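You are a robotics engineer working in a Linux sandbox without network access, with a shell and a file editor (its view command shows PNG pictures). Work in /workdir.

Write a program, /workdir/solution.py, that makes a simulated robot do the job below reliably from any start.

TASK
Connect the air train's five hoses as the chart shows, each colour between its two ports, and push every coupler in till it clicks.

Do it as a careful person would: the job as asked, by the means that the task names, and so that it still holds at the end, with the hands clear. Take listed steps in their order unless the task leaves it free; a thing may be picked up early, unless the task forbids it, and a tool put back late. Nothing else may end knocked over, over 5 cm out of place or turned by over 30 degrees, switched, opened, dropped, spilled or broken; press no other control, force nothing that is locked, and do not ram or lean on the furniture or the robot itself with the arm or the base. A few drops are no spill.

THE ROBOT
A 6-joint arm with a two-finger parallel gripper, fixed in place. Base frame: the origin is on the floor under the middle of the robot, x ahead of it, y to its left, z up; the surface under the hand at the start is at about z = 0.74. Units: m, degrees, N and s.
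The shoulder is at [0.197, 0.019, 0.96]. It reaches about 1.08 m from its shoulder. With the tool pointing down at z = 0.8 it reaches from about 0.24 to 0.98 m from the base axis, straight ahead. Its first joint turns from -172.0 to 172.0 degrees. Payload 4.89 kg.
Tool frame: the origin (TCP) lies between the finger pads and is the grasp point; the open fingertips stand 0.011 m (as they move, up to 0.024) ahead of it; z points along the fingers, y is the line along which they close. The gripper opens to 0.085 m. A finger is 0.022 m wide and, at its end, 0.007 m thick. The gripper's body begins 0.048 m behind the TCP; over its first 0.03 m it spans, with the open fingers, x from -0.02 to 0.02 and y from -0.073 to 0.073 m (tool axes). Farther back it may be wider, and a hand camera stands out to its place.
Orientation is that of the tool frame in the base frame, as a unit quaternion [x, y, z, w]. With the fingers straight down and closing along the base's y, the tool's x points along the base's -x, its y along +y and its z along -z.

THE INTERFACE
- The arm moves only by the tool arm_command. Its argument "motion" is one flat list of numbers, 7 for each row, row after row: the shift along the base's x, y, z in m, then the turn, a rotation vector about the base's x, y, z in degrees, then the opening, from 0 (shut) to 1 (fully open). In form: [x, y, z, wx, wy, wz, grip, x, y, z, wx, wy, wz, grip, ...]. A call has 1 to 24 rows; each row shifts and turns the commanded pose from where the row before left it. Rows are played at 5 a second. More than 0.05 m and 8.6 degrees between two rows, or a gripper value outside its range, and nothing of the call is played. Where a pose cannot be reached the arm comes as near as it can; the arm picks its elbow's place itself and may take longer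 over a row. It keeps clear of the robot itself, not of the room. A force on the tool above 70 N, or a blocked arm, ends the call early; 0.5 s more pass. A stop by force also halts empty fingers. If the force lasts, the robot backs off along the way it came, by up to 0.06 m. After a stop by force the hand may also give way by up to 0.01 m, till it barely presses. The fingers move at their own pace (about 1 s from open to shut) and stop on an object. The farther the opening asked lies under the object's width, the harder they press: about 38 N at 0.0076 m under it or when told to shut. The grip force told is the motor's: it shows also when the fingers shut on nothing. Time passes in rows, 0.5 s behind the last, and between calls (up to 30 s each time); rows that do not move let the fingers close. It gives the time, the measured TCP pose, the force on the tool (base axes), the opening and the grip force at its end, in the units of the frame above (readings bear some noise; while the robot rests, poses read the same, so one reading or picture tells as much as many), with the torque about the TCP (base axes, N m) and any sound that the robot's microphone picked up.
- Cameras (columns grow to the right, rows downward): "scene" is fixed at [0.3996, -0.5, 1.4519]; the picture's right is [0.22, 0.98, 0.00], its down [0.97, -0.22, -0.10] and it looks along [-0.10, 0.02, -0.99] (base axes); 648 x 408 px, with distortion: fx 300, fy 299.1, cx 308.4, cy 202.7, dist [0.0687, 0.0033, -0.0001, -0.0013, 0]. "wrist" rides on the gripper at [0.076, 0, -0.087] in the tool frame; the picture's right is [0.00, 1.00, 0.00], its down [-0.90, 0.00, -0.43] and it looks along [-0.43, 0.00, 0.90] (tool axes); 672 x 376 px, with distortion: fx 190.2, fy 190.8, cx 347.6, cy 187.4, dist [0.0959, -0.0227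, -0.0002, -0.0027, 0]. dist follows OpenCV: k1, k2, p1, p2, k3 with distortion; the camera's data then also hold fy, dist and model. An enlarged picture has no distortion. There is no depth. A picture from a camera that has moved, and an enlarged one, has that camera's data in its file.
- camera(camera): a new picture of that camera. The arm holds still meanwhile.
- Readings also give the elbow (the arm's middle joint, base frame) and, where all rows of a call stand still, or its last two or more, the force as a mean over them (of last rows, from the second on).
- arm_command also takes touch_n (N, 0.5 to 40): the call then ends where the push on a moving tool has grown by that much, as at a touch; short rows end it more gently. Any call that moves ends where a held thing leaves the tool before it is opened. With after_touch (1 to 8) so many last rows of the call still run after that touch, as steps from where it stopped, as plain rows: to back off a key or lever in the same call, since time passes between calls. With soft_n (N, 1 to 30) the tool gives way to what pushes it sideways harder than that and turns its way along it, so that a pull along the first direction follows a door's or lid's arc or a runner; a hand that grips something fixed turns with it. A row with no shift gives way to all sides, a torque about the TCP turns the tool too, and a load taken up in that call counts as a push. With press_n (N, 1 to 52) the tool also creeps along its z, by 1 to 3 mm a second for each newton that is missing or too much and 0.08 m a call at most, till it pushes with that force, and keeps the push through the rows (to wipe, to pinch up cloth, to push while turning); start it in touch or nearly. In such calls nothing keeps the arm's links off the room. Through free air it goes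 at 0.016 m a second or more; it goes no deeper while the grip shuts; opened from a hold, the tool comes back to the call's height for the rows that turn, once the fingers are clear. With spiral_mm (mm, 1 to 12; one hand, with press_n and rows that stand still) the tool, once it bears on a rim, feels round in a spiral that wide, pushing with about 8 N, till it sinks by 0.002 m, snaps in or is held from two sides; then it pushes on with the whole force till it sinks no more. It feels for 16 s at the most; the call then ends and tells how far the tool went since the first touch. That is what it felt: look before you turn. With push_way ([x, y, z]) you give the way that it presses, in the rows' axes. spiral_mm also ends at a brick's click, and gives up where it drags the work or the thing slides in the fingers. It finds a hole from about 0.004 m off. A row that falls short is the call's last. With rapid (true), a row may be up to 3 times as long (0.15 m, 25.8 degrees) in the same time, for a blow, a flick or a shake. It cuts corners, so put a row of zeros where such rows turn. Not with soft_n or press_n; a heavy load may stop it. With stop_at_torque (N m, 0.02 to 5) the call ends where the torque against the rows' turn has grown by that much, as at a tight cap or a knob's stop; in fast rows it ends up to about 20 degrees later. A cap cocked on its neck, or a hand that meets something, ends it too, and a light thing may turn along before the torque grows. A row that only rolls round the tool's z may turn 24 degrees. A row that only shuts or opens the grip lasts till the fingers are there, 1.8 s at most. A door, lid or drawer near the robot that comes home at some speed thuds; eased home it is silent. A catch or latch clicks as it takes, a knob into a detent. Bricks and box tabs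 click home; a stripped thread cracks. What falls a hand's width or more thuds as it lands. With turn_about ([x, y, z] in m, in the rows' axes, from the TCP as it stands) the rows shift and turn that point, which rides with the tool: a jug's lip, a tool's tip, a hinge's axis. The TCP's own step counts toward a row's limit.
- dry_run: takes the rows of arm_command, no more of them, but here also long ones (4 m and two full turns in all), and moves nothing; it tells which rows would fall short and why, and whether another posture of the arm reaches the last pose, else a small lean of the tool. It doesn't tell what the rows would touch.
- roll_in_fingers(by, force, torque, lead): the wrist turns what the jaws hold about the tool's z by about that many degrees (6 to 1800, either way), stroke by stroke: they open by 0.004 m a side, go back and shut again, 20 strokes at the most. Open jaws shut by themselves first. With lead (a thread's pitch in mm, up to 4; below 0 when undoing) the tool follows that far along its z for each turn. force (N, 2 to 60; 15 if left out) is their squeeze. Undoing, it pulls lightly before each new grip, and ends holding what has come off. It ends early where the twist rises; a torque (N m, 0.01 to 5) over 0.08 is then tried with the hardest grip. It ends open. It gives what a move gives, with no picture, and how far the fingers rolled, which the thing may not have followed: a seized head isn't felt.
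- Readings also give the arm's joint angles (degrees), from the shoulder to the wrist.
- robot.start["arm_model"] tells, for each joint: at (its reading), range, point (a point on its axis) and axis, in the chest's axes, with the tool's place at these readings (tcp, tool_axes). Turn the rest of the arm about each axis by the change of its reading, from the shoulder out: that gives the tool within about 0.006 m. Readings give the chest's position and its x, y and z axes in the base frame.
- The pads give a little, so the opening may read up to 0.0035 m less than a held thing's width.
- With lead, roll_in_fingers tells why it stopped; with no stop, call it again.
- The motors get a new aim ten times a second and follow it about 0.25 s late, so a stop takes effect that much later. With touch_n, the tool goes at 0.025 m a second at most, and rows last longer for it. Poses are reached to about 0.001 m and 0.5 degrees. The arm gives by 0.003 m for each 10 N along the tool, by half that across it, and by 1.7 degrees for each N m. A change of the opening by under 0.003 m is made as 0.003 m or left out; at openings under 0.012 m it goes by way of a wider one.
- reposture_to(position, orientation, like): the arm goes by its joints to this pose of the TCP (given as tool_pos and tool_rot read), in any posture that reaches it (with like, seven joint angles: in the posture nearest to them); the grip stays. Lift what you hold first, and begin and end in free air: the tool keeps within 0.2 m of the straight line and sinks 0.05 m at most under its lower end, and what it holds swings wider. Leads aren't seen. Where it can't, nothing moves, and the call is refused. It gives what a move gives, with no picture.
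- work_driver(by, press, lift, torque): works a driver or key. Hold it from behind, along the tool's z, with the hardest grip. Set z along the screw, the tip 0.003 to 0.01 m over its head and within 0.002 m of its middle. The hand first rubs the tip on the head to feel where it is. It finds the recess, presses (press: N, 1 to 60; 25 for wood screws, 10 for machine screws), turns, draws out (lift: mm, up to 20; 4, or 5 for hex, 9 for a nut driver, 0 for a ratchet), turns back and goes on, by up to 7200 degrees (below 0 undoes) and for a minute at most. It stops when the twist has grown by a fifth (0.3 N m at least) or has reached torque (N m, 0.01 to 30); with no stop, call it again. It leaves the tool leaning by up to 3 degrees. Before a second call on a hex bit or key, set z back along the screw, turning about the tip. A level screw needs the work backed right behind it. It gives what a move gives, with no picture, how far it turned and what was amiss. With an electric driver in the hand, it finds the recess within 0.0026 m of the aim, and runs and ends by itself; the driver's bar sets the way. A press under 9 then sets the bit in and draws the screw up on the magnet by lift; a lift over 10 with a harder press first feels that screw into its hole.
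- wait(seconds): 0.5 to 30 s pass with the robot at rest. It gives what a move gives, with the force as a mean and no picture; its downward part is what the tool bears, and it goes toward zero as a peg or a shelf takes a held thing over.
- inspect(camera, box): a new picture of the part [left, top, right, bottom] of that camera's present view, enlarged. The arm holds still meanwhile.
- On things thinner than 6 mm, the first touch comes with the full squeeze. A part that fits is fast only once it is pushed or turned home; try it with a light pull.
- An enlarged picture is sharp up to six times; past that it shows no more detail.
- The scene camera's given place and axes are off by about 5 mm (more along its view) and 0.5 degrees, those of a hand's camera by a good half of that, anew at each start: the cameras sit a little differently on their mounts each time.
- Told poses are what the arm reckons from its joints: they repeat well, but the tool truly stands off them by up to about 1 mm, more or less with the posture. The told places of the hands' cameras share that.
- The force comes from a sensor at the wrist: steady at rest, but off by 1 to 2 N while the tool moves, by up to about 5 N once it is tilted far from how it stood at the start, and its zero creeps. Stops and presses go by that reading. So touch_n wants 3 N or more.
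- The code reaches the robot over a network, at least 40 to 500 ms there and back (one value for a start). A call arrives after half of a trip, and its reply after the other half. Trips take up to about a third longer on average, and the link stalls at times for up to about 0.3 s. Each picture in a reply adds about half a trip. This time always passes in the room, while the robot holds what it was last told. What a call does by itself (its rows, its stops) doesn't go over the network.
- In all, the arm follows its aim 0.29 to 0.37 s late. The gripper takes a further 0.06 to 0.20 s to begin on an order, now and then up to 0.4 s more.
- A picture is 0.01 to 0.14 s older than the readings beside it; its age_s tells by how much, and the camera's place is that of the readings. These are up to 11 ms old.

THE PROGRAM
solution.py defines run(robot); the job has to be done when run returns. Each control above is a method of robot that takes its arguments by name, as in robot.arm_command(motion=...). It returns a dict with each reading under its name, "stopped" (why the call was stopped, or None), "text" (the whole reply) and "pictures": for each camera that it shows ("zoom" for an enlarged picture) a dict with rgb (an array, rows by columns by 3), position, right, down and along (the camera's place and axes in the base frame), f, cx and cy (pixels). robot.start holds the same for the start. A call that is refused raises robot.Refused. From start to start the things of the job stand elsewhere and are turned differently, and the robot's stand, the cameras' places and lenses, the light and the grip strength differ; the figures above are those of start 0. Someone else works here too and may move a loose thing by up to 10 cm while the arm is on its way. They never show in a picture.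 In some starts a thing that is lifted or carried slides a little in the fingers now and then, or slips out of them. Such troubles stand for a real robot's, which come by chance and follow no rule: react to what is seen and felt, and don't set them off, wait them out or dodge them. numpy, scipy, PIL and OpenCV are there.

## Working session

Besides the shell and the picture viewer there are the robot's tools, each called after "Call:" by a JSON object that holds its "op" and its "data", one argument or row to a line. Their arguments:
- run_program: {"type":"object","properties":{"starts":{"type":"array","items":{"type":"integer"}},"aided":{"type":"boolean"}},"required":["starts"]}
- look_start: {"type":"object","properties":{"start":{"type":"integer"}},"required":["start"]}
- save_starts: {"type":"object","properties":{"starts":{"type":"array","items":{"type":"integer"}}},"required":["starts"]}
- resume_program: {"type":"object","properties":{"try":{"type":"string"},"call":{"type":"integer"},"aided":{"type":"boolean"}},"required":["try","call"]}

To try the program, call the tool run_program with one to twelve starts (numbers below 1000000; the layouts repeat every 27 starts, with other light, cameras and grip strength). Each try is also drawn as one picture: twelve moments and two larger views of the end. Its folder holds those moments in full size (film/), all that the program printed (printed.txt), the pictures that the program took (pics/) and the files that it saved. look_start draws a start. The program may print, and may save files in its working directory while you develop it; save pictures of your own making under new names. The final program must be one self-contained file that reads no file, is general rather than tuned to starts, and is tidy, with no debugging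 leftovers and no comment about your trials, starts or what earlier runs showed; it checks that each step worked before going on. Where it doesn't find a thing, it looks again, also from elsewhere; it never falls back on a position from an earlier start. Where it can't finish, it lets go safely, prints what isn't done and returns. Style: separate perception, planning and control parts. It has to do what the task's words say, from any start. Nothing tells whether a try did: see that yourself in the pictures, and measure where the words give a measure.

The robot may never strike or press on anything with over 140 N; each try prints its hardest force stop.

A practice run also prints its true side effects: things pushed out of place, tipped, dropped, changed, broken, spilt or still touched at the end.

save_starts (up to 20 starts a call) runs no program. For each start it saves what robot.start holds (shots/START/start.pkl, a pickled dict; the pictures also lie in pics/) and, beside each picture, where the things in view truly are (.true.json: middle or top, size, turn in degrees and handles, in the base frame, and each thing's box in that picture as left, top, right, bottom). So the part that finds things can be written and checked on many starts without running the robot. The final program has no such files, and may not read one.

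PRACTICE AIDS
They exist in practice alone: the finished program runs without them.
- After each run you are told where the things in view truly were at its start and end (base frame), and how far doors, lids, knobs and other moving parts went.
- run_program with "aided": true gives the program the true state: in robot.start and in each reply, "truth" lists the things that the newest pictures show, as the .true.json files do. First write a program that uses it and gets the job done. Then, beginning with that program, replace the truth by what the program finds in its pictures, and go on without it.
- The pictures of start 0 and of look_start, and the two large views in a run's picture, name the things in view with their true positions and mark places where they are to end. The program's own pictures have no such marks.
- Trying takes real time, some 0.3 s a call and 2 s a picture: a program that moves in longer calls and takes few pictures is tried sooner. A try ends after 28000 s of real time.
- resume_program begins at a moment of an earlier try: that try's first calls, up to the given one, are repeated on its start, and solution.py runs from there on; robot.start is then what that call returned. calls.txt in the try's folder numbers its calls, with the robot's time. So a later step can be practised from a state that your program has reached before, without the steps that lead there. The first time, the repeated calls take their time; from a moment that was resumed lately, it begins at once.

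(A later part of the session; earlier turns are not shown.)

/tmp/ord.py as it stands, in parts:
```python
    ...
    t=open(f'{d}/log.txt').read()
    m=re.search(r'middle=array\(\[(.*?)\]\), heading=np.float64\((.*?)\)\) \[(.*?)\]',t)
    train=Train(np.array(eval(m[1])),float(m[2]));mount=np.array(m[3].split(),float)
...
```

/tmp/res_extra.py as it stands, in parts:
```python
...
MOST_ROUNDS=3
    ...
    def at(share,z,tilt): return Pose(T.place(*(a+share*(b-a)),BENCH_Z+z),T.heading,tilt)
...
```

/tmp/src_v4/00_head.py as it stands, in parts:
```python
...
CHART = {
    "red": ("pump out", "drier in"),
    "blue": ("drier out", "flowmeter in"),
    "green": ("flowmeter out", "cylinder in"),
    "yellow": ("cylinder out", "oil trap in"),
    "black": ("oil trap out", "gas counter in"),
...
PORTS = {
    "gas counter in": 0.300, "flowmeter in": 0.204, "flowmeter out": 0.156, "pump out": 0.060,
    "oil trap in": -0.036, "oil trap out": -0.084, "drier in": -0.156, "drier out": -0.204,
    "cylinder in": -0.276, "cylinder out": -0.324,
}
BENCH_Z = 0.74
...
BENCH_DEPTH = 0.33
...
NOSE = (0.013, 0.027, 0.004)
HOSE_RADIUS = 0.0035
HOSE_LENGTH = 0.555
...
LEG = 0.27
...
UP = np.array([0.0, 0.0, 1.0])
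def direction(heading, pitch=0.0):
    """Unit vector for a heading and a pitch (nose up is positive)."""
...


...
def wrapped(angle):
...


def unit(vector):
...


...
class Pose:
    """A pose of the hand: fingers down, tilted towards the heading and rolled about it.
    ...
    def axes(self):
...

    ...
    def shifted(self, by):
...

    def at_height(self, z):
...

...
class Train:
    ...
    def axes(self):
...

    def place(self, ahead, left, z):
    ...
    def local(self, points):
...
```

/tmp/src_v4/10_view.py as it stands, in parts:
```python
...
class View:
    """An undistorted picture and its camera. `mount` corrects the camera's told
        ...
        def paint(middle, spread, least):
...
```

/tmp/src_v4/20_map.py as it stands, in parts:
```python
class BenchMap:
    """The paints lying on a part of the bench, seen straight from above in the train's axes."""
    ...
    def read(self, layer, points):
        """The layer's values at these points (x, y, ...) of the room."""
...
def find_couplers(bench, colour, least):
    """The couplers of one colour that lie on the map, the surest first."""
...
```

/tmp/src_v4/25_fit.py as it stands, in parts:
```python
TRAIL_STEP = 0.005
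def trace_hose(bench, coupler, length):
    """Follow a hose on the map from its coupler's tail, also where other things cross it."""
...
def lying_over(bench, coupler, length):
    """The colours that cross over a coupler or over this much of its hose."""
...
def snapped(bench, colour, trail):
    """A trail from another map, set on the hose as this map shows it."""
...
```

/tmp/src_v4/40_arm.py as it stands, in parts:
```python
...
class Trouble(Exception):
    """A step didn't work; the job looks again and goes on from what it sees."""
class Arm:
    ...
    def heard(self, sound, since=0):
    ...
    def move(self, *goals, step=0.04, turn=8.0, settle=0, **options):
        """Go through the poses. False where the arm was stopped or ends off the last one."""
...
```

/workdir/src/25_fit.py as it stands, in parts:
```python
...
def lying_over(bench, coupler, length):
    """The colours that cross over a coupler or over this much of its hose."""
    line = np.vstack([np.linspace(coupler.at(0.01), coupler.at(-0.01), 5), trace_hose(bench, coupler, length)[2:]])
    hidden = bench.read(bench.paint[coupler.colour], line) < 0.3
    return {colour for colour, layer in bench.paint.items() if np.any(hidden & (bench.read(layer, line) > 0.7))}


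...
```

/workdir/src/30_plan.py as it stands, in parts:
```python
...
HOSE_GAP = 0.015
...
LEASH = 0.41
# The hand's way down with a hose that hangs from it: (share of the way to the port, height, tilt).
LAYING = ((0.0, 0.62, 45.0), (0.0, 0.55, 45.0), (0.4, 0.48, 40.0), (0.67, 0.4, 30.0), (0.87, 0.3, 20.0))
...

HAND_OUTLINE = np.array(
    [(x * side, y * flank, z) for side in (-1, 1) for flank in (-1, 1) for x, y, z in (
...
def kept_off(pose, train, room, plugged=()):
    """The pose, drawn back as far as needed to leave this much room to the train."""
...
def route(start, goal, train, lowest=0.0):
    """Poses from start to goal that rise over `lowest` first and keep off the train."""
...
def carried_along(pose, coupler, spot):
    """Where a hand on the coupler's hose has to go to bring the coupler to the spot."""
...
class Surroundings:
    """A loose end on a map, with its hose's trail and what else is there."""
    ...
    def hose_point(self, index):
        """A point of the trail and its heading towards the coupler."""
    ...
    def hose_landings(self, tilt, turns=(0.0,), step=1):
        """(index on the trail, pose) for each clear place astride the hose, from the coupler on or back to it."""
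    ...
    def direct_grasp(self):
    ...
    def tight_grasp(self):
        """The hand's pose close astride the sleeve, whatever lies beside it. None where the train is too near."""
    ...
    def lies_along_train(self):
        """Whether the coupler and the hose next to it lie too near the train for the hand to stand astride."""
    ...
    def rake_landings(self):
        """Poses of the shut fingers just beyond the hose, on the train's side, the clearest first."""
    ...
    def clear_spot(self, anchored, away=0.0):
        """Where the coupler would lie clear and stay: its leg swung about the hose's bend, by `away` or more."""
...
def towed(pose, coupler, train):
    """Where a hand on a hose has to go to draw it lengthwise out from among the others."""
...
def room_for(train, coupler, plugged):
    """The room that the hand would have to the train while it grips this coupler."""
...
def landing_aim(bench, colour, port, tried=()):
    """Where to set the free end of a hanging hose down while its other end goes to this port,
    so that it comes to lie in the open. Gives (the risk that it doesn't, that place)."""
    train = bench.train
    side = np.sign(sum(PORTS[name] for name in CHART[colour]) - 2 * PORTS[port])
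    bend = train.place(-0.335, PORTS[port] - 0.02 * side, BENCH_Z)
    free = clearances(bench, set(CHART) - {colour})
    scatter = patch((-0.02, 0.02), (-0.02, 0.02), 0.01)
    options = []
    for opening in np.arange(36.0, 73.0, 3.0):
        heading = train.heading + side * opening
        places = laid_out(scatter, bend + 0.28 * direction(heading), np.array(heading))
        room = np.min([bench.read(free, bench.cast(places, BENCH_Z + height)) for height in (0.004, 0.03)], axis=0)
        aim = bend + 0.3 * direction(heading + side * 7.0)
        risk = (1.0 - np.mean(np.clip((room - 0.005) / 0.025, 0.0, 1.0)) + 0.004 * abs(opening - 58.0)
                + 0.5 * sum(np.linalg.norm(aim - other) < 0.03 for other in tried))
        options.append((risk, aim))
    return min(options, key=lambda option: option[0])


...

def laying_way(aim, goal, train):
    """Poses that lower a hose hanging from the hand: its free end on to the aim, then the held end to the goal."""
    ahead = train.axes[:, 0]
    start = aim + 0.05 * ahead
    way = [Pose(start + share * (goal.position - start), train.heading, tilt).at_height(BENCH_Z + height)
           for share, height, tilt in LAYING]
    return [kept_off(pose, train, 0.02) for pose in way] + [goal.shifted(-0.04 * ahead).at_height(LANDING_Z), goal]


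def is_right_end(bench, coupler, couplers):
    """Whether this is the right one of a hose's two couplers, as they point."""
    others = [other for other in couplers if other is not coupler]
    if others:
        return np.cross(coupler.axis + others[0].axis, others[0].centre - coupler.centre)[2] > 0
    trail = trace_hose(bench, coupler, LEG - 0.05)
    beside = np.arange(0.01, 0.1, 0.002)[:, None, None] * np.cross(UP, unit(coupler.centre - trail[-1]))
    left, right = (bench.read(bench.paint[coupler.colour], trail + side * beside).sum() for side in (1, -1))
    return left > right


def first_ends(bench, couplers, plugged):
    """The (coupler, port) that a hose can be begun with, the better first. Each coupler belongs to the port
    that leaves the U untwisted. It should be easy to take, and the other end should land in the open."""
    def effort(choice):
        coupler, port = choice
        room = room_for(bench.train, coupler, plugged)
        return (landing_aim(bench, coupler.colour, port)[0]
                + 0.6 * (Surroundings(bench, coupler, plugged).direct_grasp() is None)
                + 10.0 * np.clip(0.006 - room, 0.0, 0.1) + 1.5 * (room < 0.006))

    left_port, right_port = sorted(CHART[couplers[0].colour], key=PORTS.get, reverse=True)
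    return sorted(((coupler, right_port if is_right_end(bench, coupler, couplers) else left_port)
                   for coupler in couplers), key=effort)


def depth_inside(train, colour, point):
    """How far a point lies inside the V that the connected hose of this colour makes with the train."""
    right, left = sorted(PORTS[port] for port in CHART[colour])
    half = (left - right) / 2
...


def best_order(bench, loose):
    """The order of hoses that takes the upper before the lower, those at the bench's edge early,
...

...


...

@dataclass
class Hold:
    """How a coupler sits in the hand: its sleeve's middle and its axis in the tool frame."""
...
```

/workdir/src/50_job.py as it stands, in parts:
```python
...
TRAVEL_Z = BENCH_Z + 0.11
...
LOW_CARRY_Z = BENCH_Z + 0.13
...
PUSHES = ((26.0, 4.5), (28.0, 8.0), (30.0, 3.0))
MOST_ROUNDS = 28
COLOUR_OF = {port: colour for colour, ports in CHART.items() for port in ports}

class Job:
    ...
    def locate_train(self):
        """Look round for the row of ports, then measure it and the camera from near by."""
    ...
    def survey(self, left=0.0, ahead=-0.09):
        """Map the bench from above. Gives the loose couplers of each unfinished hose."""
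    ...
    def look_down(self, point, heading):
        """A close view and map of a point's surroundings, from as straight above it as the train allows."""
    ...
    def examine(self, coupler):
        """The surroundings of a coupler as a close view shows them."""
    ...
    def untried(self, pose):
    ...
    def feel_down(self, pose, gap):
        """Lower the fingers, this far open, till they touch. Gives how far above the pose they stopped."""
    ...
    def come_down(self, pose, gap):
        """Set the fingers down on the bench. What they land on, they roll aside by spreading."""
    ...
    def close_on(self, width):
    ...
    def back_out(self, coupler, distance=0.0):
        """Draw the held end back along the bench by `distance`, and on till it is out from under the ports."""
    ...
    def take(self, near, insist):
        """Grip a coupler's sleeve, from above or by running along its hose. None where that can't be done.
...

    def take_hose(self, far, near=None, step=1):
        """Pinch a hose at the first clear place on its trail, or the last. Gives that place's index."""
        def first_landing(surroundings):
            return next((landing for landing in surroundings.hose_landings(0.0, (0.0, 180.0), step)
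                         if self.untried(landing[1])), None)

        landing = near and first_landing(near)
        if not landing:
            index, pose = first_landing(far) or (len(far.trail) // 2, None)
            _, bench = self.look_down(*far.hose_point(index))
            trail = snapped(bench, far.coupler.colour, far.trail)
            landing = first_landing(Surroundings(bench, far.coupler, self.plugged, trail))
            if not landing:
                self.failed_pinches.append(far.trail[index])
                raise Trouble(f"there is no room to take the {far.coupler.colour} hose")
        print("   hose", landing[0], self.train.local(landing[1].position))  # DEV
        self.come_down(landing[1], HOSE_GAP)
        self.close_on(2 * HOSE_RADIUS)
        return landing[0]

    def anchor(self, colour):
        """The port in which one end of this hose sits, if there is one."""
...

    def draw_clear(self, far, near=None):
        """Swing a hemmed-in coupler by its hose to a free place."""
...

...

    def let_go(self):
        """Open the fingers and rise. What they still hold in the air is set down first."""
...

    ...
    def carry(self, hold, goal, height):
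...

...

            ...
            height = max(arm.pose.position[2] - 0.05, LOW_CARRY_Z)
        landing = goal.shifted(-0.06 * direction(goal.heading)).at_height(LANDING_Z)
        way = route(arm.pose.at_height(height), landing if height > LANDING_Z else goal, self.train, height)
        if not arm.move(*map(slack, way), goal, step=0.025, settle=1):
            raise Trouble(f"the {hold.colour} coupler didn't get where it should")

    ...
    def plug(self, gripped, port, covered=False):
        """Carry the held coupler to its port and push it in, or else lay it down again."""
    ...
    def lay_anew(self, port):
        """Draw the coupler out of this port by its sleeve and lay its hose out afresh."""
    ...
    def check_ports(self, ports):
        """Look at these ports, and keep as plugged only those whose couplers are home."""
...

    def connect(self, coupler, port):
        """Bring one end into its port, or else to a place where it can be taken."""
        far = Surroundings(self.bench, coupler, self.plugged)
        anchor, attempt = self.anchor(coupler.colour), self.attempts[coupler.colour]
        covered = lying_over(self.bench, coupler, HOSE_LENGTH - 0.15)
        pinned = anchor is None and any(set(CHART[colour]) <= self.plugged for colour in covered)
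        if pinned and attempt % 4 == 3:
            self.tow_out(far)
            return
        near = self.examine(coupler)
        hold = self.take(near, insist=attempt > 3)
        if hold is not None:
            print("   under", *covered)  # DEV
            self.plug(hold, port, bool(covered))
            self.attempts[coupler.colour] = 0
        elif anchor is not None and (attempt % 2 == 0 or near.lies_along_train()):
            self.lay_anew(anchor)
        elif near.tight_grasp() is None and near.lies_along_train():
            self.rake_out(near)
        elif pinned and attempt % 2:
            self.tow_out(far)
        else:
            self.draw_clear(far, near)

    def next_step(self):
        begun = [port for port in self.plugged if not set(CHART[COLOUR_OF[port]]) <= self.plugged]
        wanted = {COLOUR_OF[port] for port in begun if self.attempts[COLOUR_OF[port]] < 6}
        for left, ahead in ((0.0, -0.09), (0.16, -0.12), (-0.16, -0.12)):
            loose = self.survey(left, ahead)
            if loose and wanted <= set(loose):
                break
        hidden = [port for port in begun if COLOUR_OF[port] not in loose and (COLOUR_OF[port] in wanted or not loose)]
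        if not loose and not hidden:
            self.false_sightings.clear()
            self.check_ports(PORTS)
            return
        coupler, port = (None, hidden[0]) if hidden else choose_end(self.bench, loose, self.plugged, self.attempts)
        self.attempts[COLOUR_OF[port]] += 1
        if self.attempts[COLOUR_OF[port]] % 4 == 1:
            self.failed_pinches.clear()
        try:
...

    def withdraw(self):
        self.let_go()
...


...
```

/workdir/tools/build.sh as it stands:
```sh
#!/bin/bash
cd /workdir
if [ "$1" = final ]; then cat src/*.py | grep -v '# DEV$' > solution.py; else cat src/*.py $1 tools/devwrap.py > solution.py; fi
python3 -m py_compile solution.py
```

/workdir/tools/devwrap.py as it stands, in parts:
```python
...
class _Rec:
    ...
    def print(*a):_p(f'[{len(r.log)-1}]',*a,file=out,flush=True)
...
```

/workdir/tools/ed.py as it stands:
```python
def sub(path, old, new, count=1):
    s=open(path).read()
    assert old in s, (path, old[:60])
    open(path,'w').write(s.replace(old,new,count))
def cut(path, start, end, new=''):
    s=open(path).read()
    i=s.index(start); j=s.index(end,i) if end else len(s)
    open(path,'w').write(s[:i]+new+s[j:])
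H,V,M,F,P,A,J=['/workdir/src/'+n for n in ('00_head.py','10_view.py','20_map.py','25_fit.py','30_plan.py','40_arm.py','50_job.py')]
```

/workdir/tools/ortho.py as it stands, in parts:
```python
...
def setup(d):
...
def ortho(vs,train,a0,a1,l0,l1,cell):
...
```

View /tmp/s12.png

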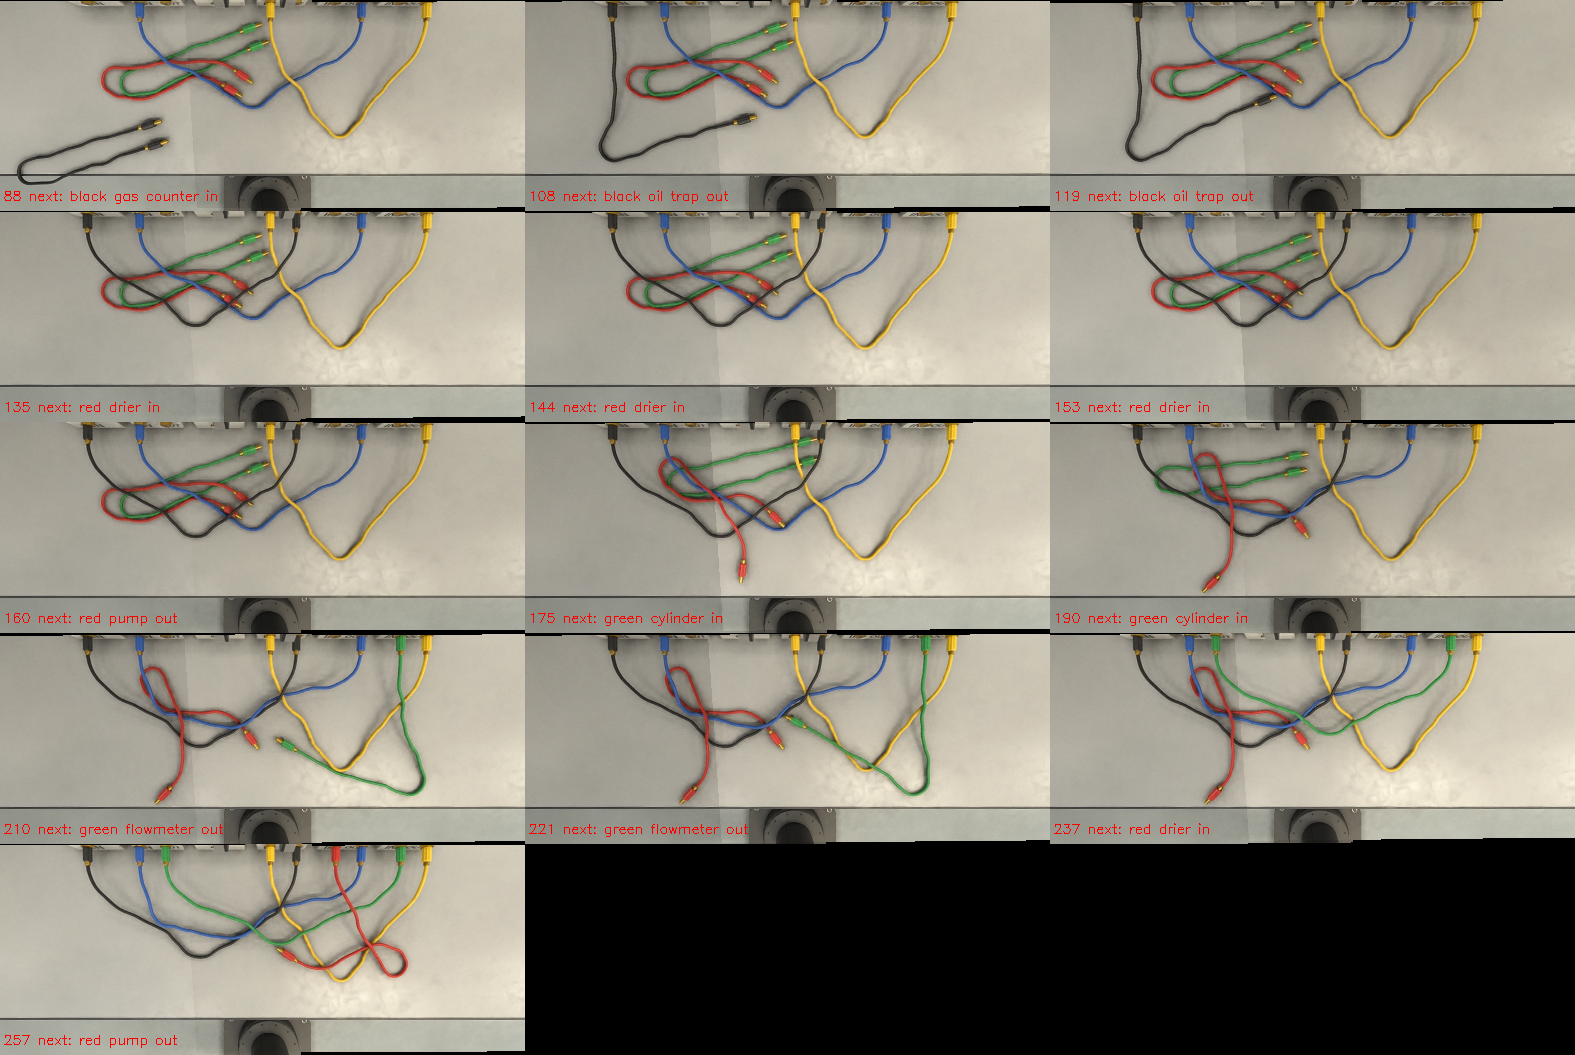

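```bash
cd /workdir; python3 - <<'E'
exec(open('/workdir/tools/ed.py').read())
cut(P,"# The hand's way down with a hose","HAND_OUTLINE",'''# The hand's way down with a hose that hangs from it, as (share of the way, height, tilt): from over the place
# for the free end to over the place for the bend, which then lands without sliding back against other hoses.
LAYING = ((0.0, 0.62, 45.0), (0.0, 0.55, 45.0), (0.4, 0.48, 40.0), (0.67, 0.4, 30.0), (0.9, 0.3, 20.0))
# From there on to the port, as (distance behind the goal, height).
SETTLING = ((0.095, 0.19), (0.04, 0.12))

''')
cut(P,"def laying_way(","def is_right_end(",'''def laying_way(aim, goal, train):
    """Poses that lower a hose hanging from the hand: its free end on to the aim, then the held end to the goal."""
    ahead = train.axes[:, 0]
    start, end = aim + 0.05 * ahead, goal.position - 0.135 * ahead
    return [Pose(start + share * (end - start), train.heading, tilt).at_height(BENCH_Z + height)
            for share, height, tilt in LAYING] + settling_way(goal)


def settling_way(goal):
    return [goal.shifted(-back * direction(goal.heading)).at_height(BENCH_Z + height)
            for back, height in SETTLING] + [goal]


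''')
sub(P,"bend = train.place(-0.335, PORTS[port] - 0.02 * side, BENCH_Z)","bend = train.place(-0.335, PORTS[port] - 0.025 * side, BENCH_Z)")
sub(P,"aim = bend + 0.3 * direction(heading + side * 7.0)","aim = bend + 0.29 * direction(heading + side * 0.2 * (opening - 58.0))")
sub(P,"np.arange(36.0, 73.0, 3.0)","np.arange(40.0, 77.0, 3.0)")
cut(P,"def is_right_end(","def depth_inside(",'''def is_right_end(bench, coupler, couplers):
    """Whether this coupler's leg is the right one of its hose's two, seen from the bend."""
    legs = [trace_hose(bench, end, LEG - 0.05) for end in [coupler] + [end for end in couplers if end is not coupler]]
    forward = unit(coupler.centre - legs[0][-1])
    if len(legs) > 1:
        index = min(map(len, legs)) - 1
        return np.cross(forward, legs[1][index] - legs[0][index])[2] > 0
    beside = np.arange(0.01, 0.1, 0.002)[:, None, None] * np.cross(UP, forward)
    left, right = (bench.read(bench.paint[coupler.colour], legs[0] + side * beside).sum() for side in (1, -1))
    return left > right


def first_ends(bench, couplers, plugged):
    """The (coupler, port) that a hose can be begun with, the better first. Each coupler belongs to the port
    that leaves the U untwisted. It should be easy to take and lift, and the other end should land in the open."""
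    def effort(choice):
        coupler, port = choice
        room = room_for(bench.train, coupler, plugged)
        loose_over = [colour for colour in lying_over(bench, coupler, LEG - 0.03) if not plugged & set(CHART[colour])]
        return (landing_aim(bench, coupler.colour, port)[0] + 0.8 * len(loose_over)
                + 0.6 * (Surroundings(bench, coupler, plugged).direct_grasp() is None)
                + 10.0 * np.clip(0.006 - room, 0.0, 0.1) + 1.5 * (room < 0.006))

    right_port, left_port = sorted(CHART[couplers[0].colour], key=PORTS.get)
    return sorted(((coupler, right_port if is_right_end(bench, coupler, couplers) else left_port)
                   for coupler in couplers), key=effort)


''')
cut(P,"def best_order(","@dataclass\nclass Hold",'''def span(colour):
    return np.ptp([PORTS[port] for port in CHART[colour]])


def best_order(bench, loose):
    """The order of hoses that takes the upper before the lower, those at the bench's edge early, the wide
    before the narrow, and lays the fewest over couplers that are still to be taken."""
    def harm(colour, later):
        return (1.5 * over[colour].count(later) + at_edge[later] + 1.5 * max(span(later) - span(colour), 0.0)
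                + sum(0.4 * (abs(depth_inside(train, colour, coupler.at(-0.01))) < 0.035)
                      + 0.15 * (depth_inside(train, colour, coupler.centre) > 0.0) for coupler in loose[later]))

    def margin(couplers):
        """How far inside the bench's edge a hose's weight lies; an end that isn't seen may hang over it."""
        return (np.mean([train.local(coupler.at(-0.1))[0] for coupler in couplers]) + BENCH_DEPTH
                - 0.03 * (len(couplers) < 2))

    train = bench.train
    over = {colour: [upper for coupler in couplers for upper in lying_over(bench, coupler, LEG)]
            for colour, couplers in loose.items()}
    at_edge = {colour: np.interp(margin(couplers), (0.02, 0.09), (2.0, 0.0)) for colour, couplers in loose.items()}
    harms = {pair: harm(*pair) for pair in permutations(loose, 2)}
    return min(permutations(loose), key=lambda order: sum(harms[pair] for pair in combinations(order, 2)))


def choose_end(bench, loose, plugged, attempts):
    """The next (coupler, port). A begun hose comes first; one that resists has to wait."""
    free = {colour: [port for port in CHART[colour] if port not in plugged] for colour in loose}
    colour = min(best_order(bench, loose), key=lambda colour: attempts[colour] // 4 - 1.5 * (len(free[colour]) == 1))
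    if len(free[colour]) == 1:
        return loose[colour][0], free[colour][0]
    return first_ends(bench, loose[colour], plugged)[-(attempts[colour] % 4 == 2)]


''')
cut(J,"    def take_hose(","    def anchor(",'''    def take_hose(self, far, near=None, step=1):
        """Pinch a hose at the first clear place on its trail, or the last. Gives that place's index, or None."""
        def first_landing(surroundings):
            return next((landing for landing in surroundings.hose_landings(0.0, (0.0, 180.0), step)
                         if self.untried(landing[1])), None)

        landing = near and first_landing(near)
        if not landing:
            index, _ = first_landing(far) or (len(far.trail) * (2 - step) // 4, None)
            _, bench = self.look_down(*far.hose_point(index))
            trail = snapped(bench, far.coupler.colour, far.trail)
            landing = first_landing(Surroundings(bench, far.coupler, self.plugged, trail))
        if not landing:
            print("   no room")  # DEV
            return None
        print("   hose", landing[0], self.train.local(landing[1].position))  # DEV
        self.come_down(landing[1], HOSE_GAP)
        self.close_on(2 * HOSE_RADIUS)
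        return landing[0]

''')
cut(J,"    def draw_clear(","    def let_go(",'''    # Remedies for an end that can't be taken where it lies. Each tells whether it could be tried.

    def draw_clear(self, far, near):
        """Swing a hemmed-in coupler by its hose to a free place."""
        coupler = near.coupler
        spot = far.clear_spot(self.anchor(coupler.colour) is not None, away=0.045)
        print("   draw to", self.train.local(spot.centre)[:2], round(wrapped(spot.heading - self.train.heading)))  # DEV
        index = self.take_hose(far, near)
        if index is None:
            return False
        down = kept_off(carried_along(self.arm.pose, coupler, spot), self.train, 0.015)
        self.back_out(coupler)
        overhang = max(-self.train.local(coupler.at(NOSE[1]))[0] - BENCH_DEPTH, 0.0)
        self.arm.move(*route(self.arm.pose, down.shifted(0.02 * UP), self.train,
                             down.position[2] + 0.04 + 0.8 * TRAIL_STEP * index + overhang), step=0.02, touch_n=5.0)
        self.let_go()
        return True

    def tow_out(self, far, near):
        """Draw a loose hose by its bend out from under the others."""
        trail = trace_hose(self.bench, far.coupler, LEG + 0.05)
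        if self.take_hose(Surroundings(self.bench, far.coupler, self.plugged, trail), step=-1) is None:
            return False
        goal = kept_off(towed(self.arm.pose, near.coupler, self.train), self.train, 0.02).shifted(0.01 * UP)
        print("   tow", self.train.local(goal.position))  # DEV
        self.arm.move(self.arm.pose.shifted(0.01 * UP), goal, step=0.02, touch_n=5.0)
        self.let_go()
        return True

    def rake_out(self, far, near):
        """Pull a hose that lies along the train away from it with the shut fingertips."""
        pose = next((pose for pose in near.rake_landings() if self.untried(pose)), None)
        if pose is None:
            return False
        print("   rake", self.train.local(pose.position))  # DEV
        self.failed_pinches.append(pose.position)
        self.feel_down(pose, 0.002)
        pull = 0.05 - min(room_for(self.train, far.coupler, self.plugged), 0.0)
        self.arm.move(self.arm.pose.shifted(-pull * self.train.axes[:, 0]), step=0.005, touch_n=10.0)
        self.arm.move(self.arm.pose.at_height(TRAVEL_Z))
        return True

    def begin_again(self, far, near):
        self.lay_anew(self.anchor(far.coupler.colour))
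        return True

    def remedies(self, near, covered):
        """The remedies for this end, the most promising first. They take turns from one attempt to the next."""
        colour = near.coupler.colour
        if self.anchor(colour) is not None:
            remedies = [self.begin_again] if near.lies_along_train() else [self.draw_clear, self.begin_again]
        elif near.tight_grasp() is None and near.lies_along_train():
            return [self.rake_out, self.tow_out]
        elif any(set(CHART[upper]) <= self.plugged for upper in covered):
            remedies = [self.tow_out, self.draw_clear]
        else:
            remedies = [self.draw_clear, self.tow_out]
        return remedies if self.attempts[colour] % 2 else remedies[::-1]

''')
cut(J,"        landing = goal.shifted(-0.06","            raise Trouble(f\"the {hold.colour} coupler didn't get",'''        descent = settling_way(goal) if height > LOW_CARRY_Z + 0.06 else [goal]
        way = route(arm.pose.at_height(height), descent[0], self.train, height)
        if not arm.move(*map(slack, way), *descent[1:], step=0.025, settle=1):
''')
cut(J,"    def connect(self","    def withdraw(",'''    def connect(self, coupler, port):
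        """Bring one end into its port, or else to a place where it can be taken."""
        far = Surroundings(self.bench, coupler, self.plugged)
        covered = lying_over(self.bench, coupler, HOSE_LENGTH - 0.15)
        near = self.examine(coupler)
        hold = self.take(near, insist=self.attempts[coupler.colour] % 4 == 0)
        if hold is None:
            if any(remedy(far, near) for remedy in self.remedies(near, covered)):
                return
            hold = self.take(near, insist=True)
        if hold is None:
            raise Trouble(f"there is no room to take the {coupler.colour} hose")
        print("   under", *covered)  # DEV
        self.plug(hold, port, bool(covered))
        self.attempts[coupler.colour] = 0

    def next_step(self):
        """Survey the bench and work on one end. False where no end is to be seen."""
        begun = [port for port in self.plugged if not set(CHART[COLOUR_OF[port]]) <= self.plugged]
        wanted = {COLOUR_OF[port] for port in begun if self.attempts[COLOUR_OF[port]] < 6}
        for left, ahead in SURVEY_PLACES:
            loose = self.survey(left, ahead)
            if loose and wanted <= set(loose):
                break
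        hidden = [port for port in begun if COLOUR_OF[port] not in loose and (COLOUR_OF[port] in wanted or not loose)]
        if not loose and not hidden:
            return False
        coupler, port = (None, hidden[0]) if hidden else choose_end(self.bench, loose, self.plugged, self.attempts)
        self.attempts[COLOUR_OF[port]] += 1
        if self.attempts[COLOUR_OF[port]] % 4 == 1:
            self.failed_pinches.clear()
        try:
            if hidden:
                self.lay_anew(port)
            else:
                print("end", coupler.colour, port, self.train.local(coupler.centre)[:2].round(3), round(wrapped(coupler.heading - self.train.heading)), round(coupler.score, 2), "".join(c[0] * len(v) if c != "black" else "k" * len(v) for c, v in loose.items()))  # DEV
                self.connect(coupler, port)
        except Trouble as trouble:
            print(f"Trying again: {trouble}.")
            self.let_go()
        return True

    def work(self):
        self.locate_train()
        idle_rounds = 0
        for _ in range(MOST_ROUNDS):
            if self.next_step():
                idle_rounds = 0
            elif idle_rounds:
                raise Trouble("no loose end is to be seen")
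            else:
                idle_rounds += 1
                self.false_sightings.clear()
                self.check_ports(PORTS)
            if len(self.plugged) == len(PORTS) or self.arm.heard("pop", self.sounds_checked):
                self.check_ports(self.plugged)
            if len(self.plugged) == len(PORTS):
                return

''')
sub(J,"MOST_ROUNDS = 28\n","SURVEY_PLACES = ((0.0, -0.09), (0.16, -0.12), (-0.16, -0.12))\nMOST_ROUNDS = 30\n")
E
python3 /tmp/ord.py runs/019_start* runs/017_start{0,1,2,4,9,21} | sed 's/np.float64//g'; tools/build.sh
```

```text
runs/019_start11 ('blue', 'yellow', 'green', 'red', 'black') {'blue': (-0.34), 'black': (-0.16)}
     drier out [-0.23 -0.  ] 0.03 [-0.15 -0.  ] True True
     flowmeter in [-0.27  0.01] 0.04 [-0.14  0.02] False False
runs/019_start12 ('blue', 'black', 'yellow', 'red', 'green') {'blue': (-0.37), 'black': (-0.34)}
     drier out [-0.26 -0.03] 0.08 [-0.1  -0.06] True True
     flowmeter in [-0.3  -0.02] 0.16 [-0.2  -0.03] False False
runs/019_start14 ('yellow', 'green', 'black', 'blue', 'red') {'blue': (-0.18), 'black': (-0.09)}
     oil trap in [-0.08 -0.09] 0.05 [-0.25 -0.29] False False
     cylinder out [-0.04 -0.08] 0.31 [-0.1  -0.18] True True
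runs/019_start20 ('yellow', 'green', 'red', 'blue', 'black') {'blue': (-0.22), 'black': (-0.14)}
     cylinder out [-0.18 -0.05] 0.04 [-0.14 -0.14] True True
     oil trap in [-0.15 -0.05] 0.06 [-0.11 -0.2 ] False False
runs/019_start3 ('blue', 'black', 'yellow', 'red', 'green') {'blue': (-0.41), 'black': (-0.31)}
     flowmeter in [-0.28 -0.04] 0.66 [-0.12  0.03] False False
     drier out [-0.24 -0.07] 0.52 [-0.1  -0.06] True True
runs/019_start8 ('blue', 'yellow', 'red', 'green', 'black') {'blue': (-0.42), 'black': (-0.24)}
     drier out [-0.22 -0.06] 0.06 [-0.21  0.03] True True
     flowmeter in [-0.26 -0.03] 0.28 [-0.28 -0.06] False False
runs/017_start0 ('black', 'yellow', 'green', 'red', 'blue') {'blue': (-0.19), 'black': (-0.31)}
     gas counter in [-0.23  0.15] 0.06 [-0.26  0.04] False False
     oil trap out [-0.27  0.14] 0.8 [-0.28  0.18] True True
runs/017_start1 ('black', 'yellow', 'green', 'blue', 'red') {'blue': (-0.14), 'black': (-0.11)}
     oil trap out [-0.25  0.09] 0.05 [-0.12  0.09] True True
     gas counter in [-0.21  0.07] 0.15 [-0.14  0.11] False False
runs/017_start2 ('black', 'blue', 'yellow', 'green', 'red') {'blue': (-0.35), 'black': (-0.31)}
     gas counter in [-0.24  0.13] 0.02 [-0.17  0.09] False False
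     oil trap out [-0.28  0.13] 0.04 [-0.14  0.1 ] True True
runs/017_start4 ('blue', 'yellow', 'red', 'green', 'black') {'blue': (-0.13), 'black': (-0.17)}
     drier out [-0.25 -0.22] 0.17 [-0.1  -0.06] True True
     flowmeter in [-0.27 -0.23] 0.05 [-0.25 -0.05] False False
runs/017_start9 ('black', 'yellow', 'green', 'red', 'blue') {'blue': (-0.18), 'black': (-0.27)}
     gas counter in [-0.16  0.  ] 0.0 [-0.18  0.08] False False
     oil trap out [-0.2  -0.01] 0.04 [-0.23  0.16] True True
runs/017_start21 ('black', 'yellow', 'green', 'red', 'blue') {'blue': (-0.2), 'black': (-0.38)}
     gas counter in [-0.24  0.16] 0.0 [-0.18  0.08] False False
     oil trap out [-0.28  0.14] 0.02 [-0.17  0.13] True True
```

```bash
cd /workdir; cat > /tmp/ov.py <<'E'
import sys;sys.path.insert(0,'/workdir/tools')
from ortho import *
ims=[]
for d in sys.argv[1:]:
    log,train,mount,t=setup(d)
    i=int(re.search(r'\[(\d+)\] end ',t)[1])
    vs=[View(log[k][2]['pictures']['zoom'],mount) for k in (i-1,i)]
    bench=BenchMap(vs,train,(-0.38,0.01),(-0.58,0.58))
    loose={c:find_couplers(bench,c,0.55)[:2] for c in CHART}
    im=ortho(vs,train,-0.35,0.0,-0.1,0.45,0.0007)
    print(d,best_order(bench,loose))
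    for c in ('red','green','black'):
        for k in loose[c]:
            print('  ',c,train.local(k.centre)[:2].round(2),lying_over(bench,k,LEG))
            for p in train.local(trace_hose(bench,k,LEG))[::2]: cv2.circle(im,(int((0.45-p[1])/0.0007),int(-p[0]/0.0007)),1,(255,255,255),-1)
    ims.append(im)
cv2.imwrite('/tmp/o.png',np.vstack([np.hstack(ims[k:k+2]) for k in range(0,len(ims),2)]))
E
python3 /tmp/ov.py runs/019_start14 runs/017_start1 runs/019_start11 runs/023_start20
```

```text
runs/019_start14 ('yellow', 'green', 'black', 'blue', 'red')
   red [-0.09 -0.01] {'black'}
   red [-0.06  0.01] {'black'}
   green [-0.04  0.2 ] set()
   green [-0.03  0.2 ] set()
   black [-0.2   0.07] {'red'}
   black [-0.14  0.06] {'green'}
runs/017_start1 ('black', 'yellow', 'green', 'blue', 'red')
   red [-0.17  0.18] {'black'}
   red [-0.2   0.16] {'black'}
   green [-0.02  0.15] set()
   green [-0.06  0.14] {'black'}
   black [-0.21  0.07] set()
   black [-0.25  0.09] set()
runs/019_start11 ('blue', 'yellow', 'green', 'red', 'black')
   red [-0.15  0.17] {'green'}
   red [-0.18  0.2 ] {'green'}
   green [-0.13  0.09] set()
   green [-0.09  0.11] set()
   black [-0.27  0.15] {'green'}
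   black [-0.23  0.13] {'green'}
runs/023_start20 ('yellow', 'green', 'blue', 'black', 'red')
   red [-0.02  0.03] {'black', 'green'}
   red [-0.08 -0.02] {'black', 'green'}
   green [-0.1   0.05] set()
   green [-0.16  0.03] set()
   black [-0.28  0.12] {'red'}
   black [-0.23  0.1 ] {'green'}
```

View /tmp/o.png

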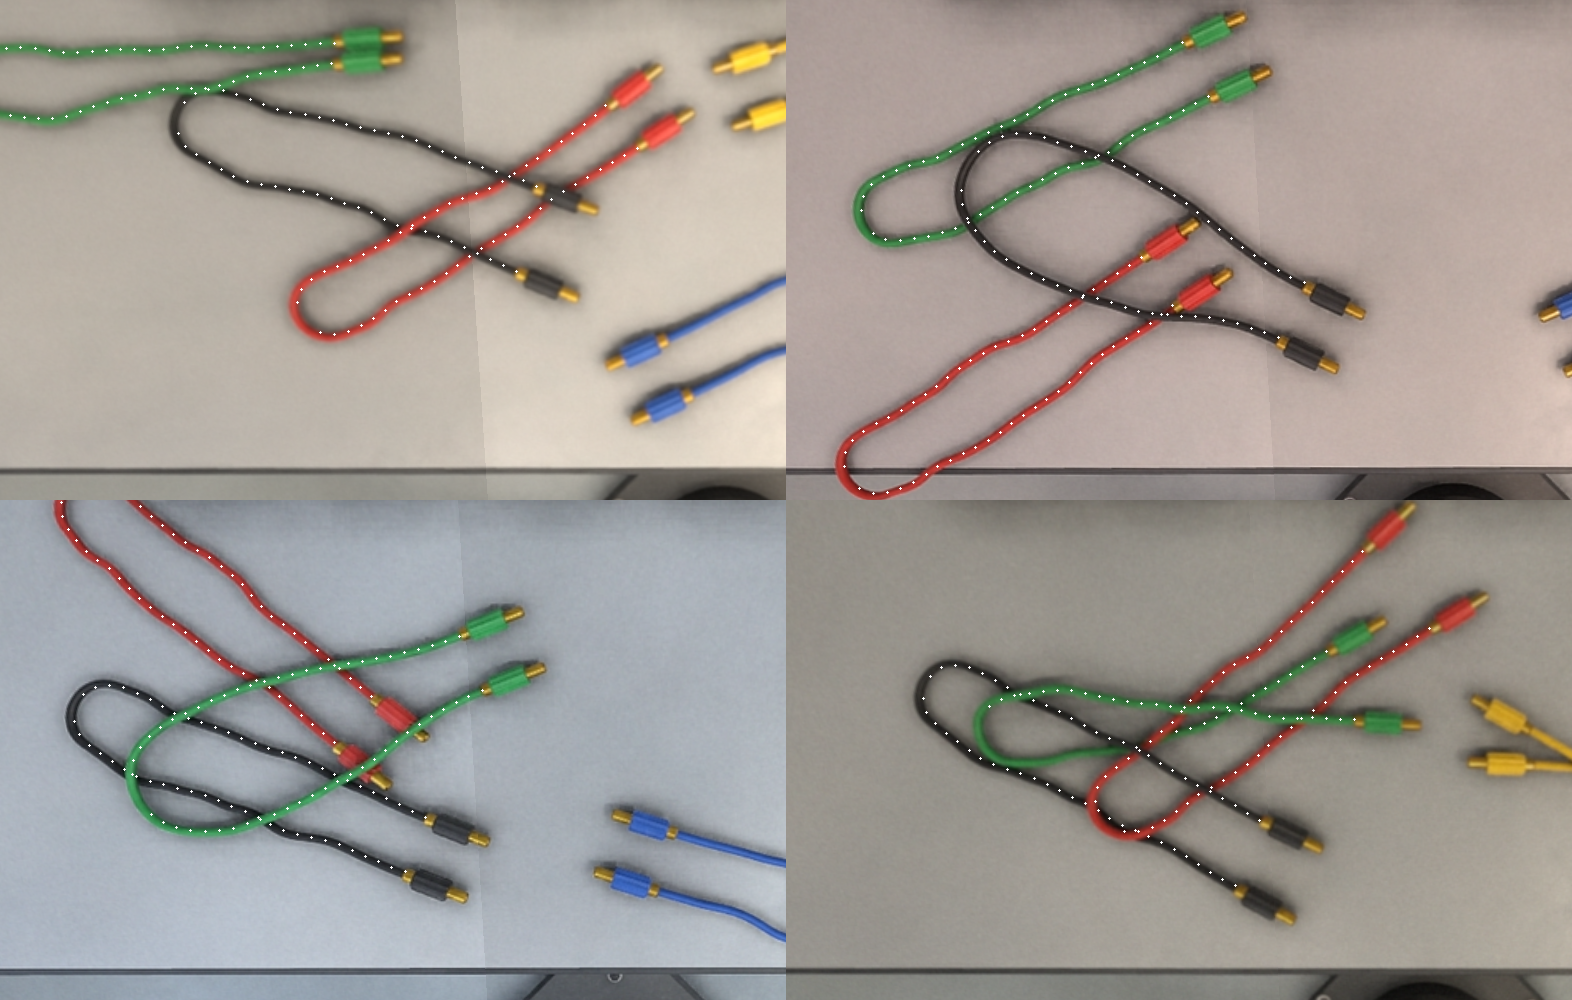

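```bash
cd /workdir; python3 - <<'E'
exec(open('/workdir/tools/ed.py').read())
sub(F,'''    line = np.vstack([np.linspace(coupler.at(0.01), coupler.at(-0.01), 5), trace_hose(bench, coupler, length)[2:]])
''','''    line = np.vstack([np.linspace(coupler.at(0.01), coupler.at(-0.01), 5), trace_hose(bench, coupler, length)[2:]])
    line = np.vstack([line, line[-1] + np.arange(1, 5)[:, None] * (line[-1] - line[-2])])
''')
E
python3 /tmp/ov.py runs/023_start20 runs/023_start20 | head -7; tools/build.sh
```

```text
runs/023_start20 ('yellow', 'green', 'blue', 'black', 'red')
   red [-0.02  0.03] {'green', 'black'}
   red [-0.08 -0.02] {'green', 'black'}
   green [-0.1   0.05] {'red'}
   green [-0.16  0.03] set()
   black [-0.28  0.12] {'red'}
   black [-0.23  0.1 ] {'green'}
```

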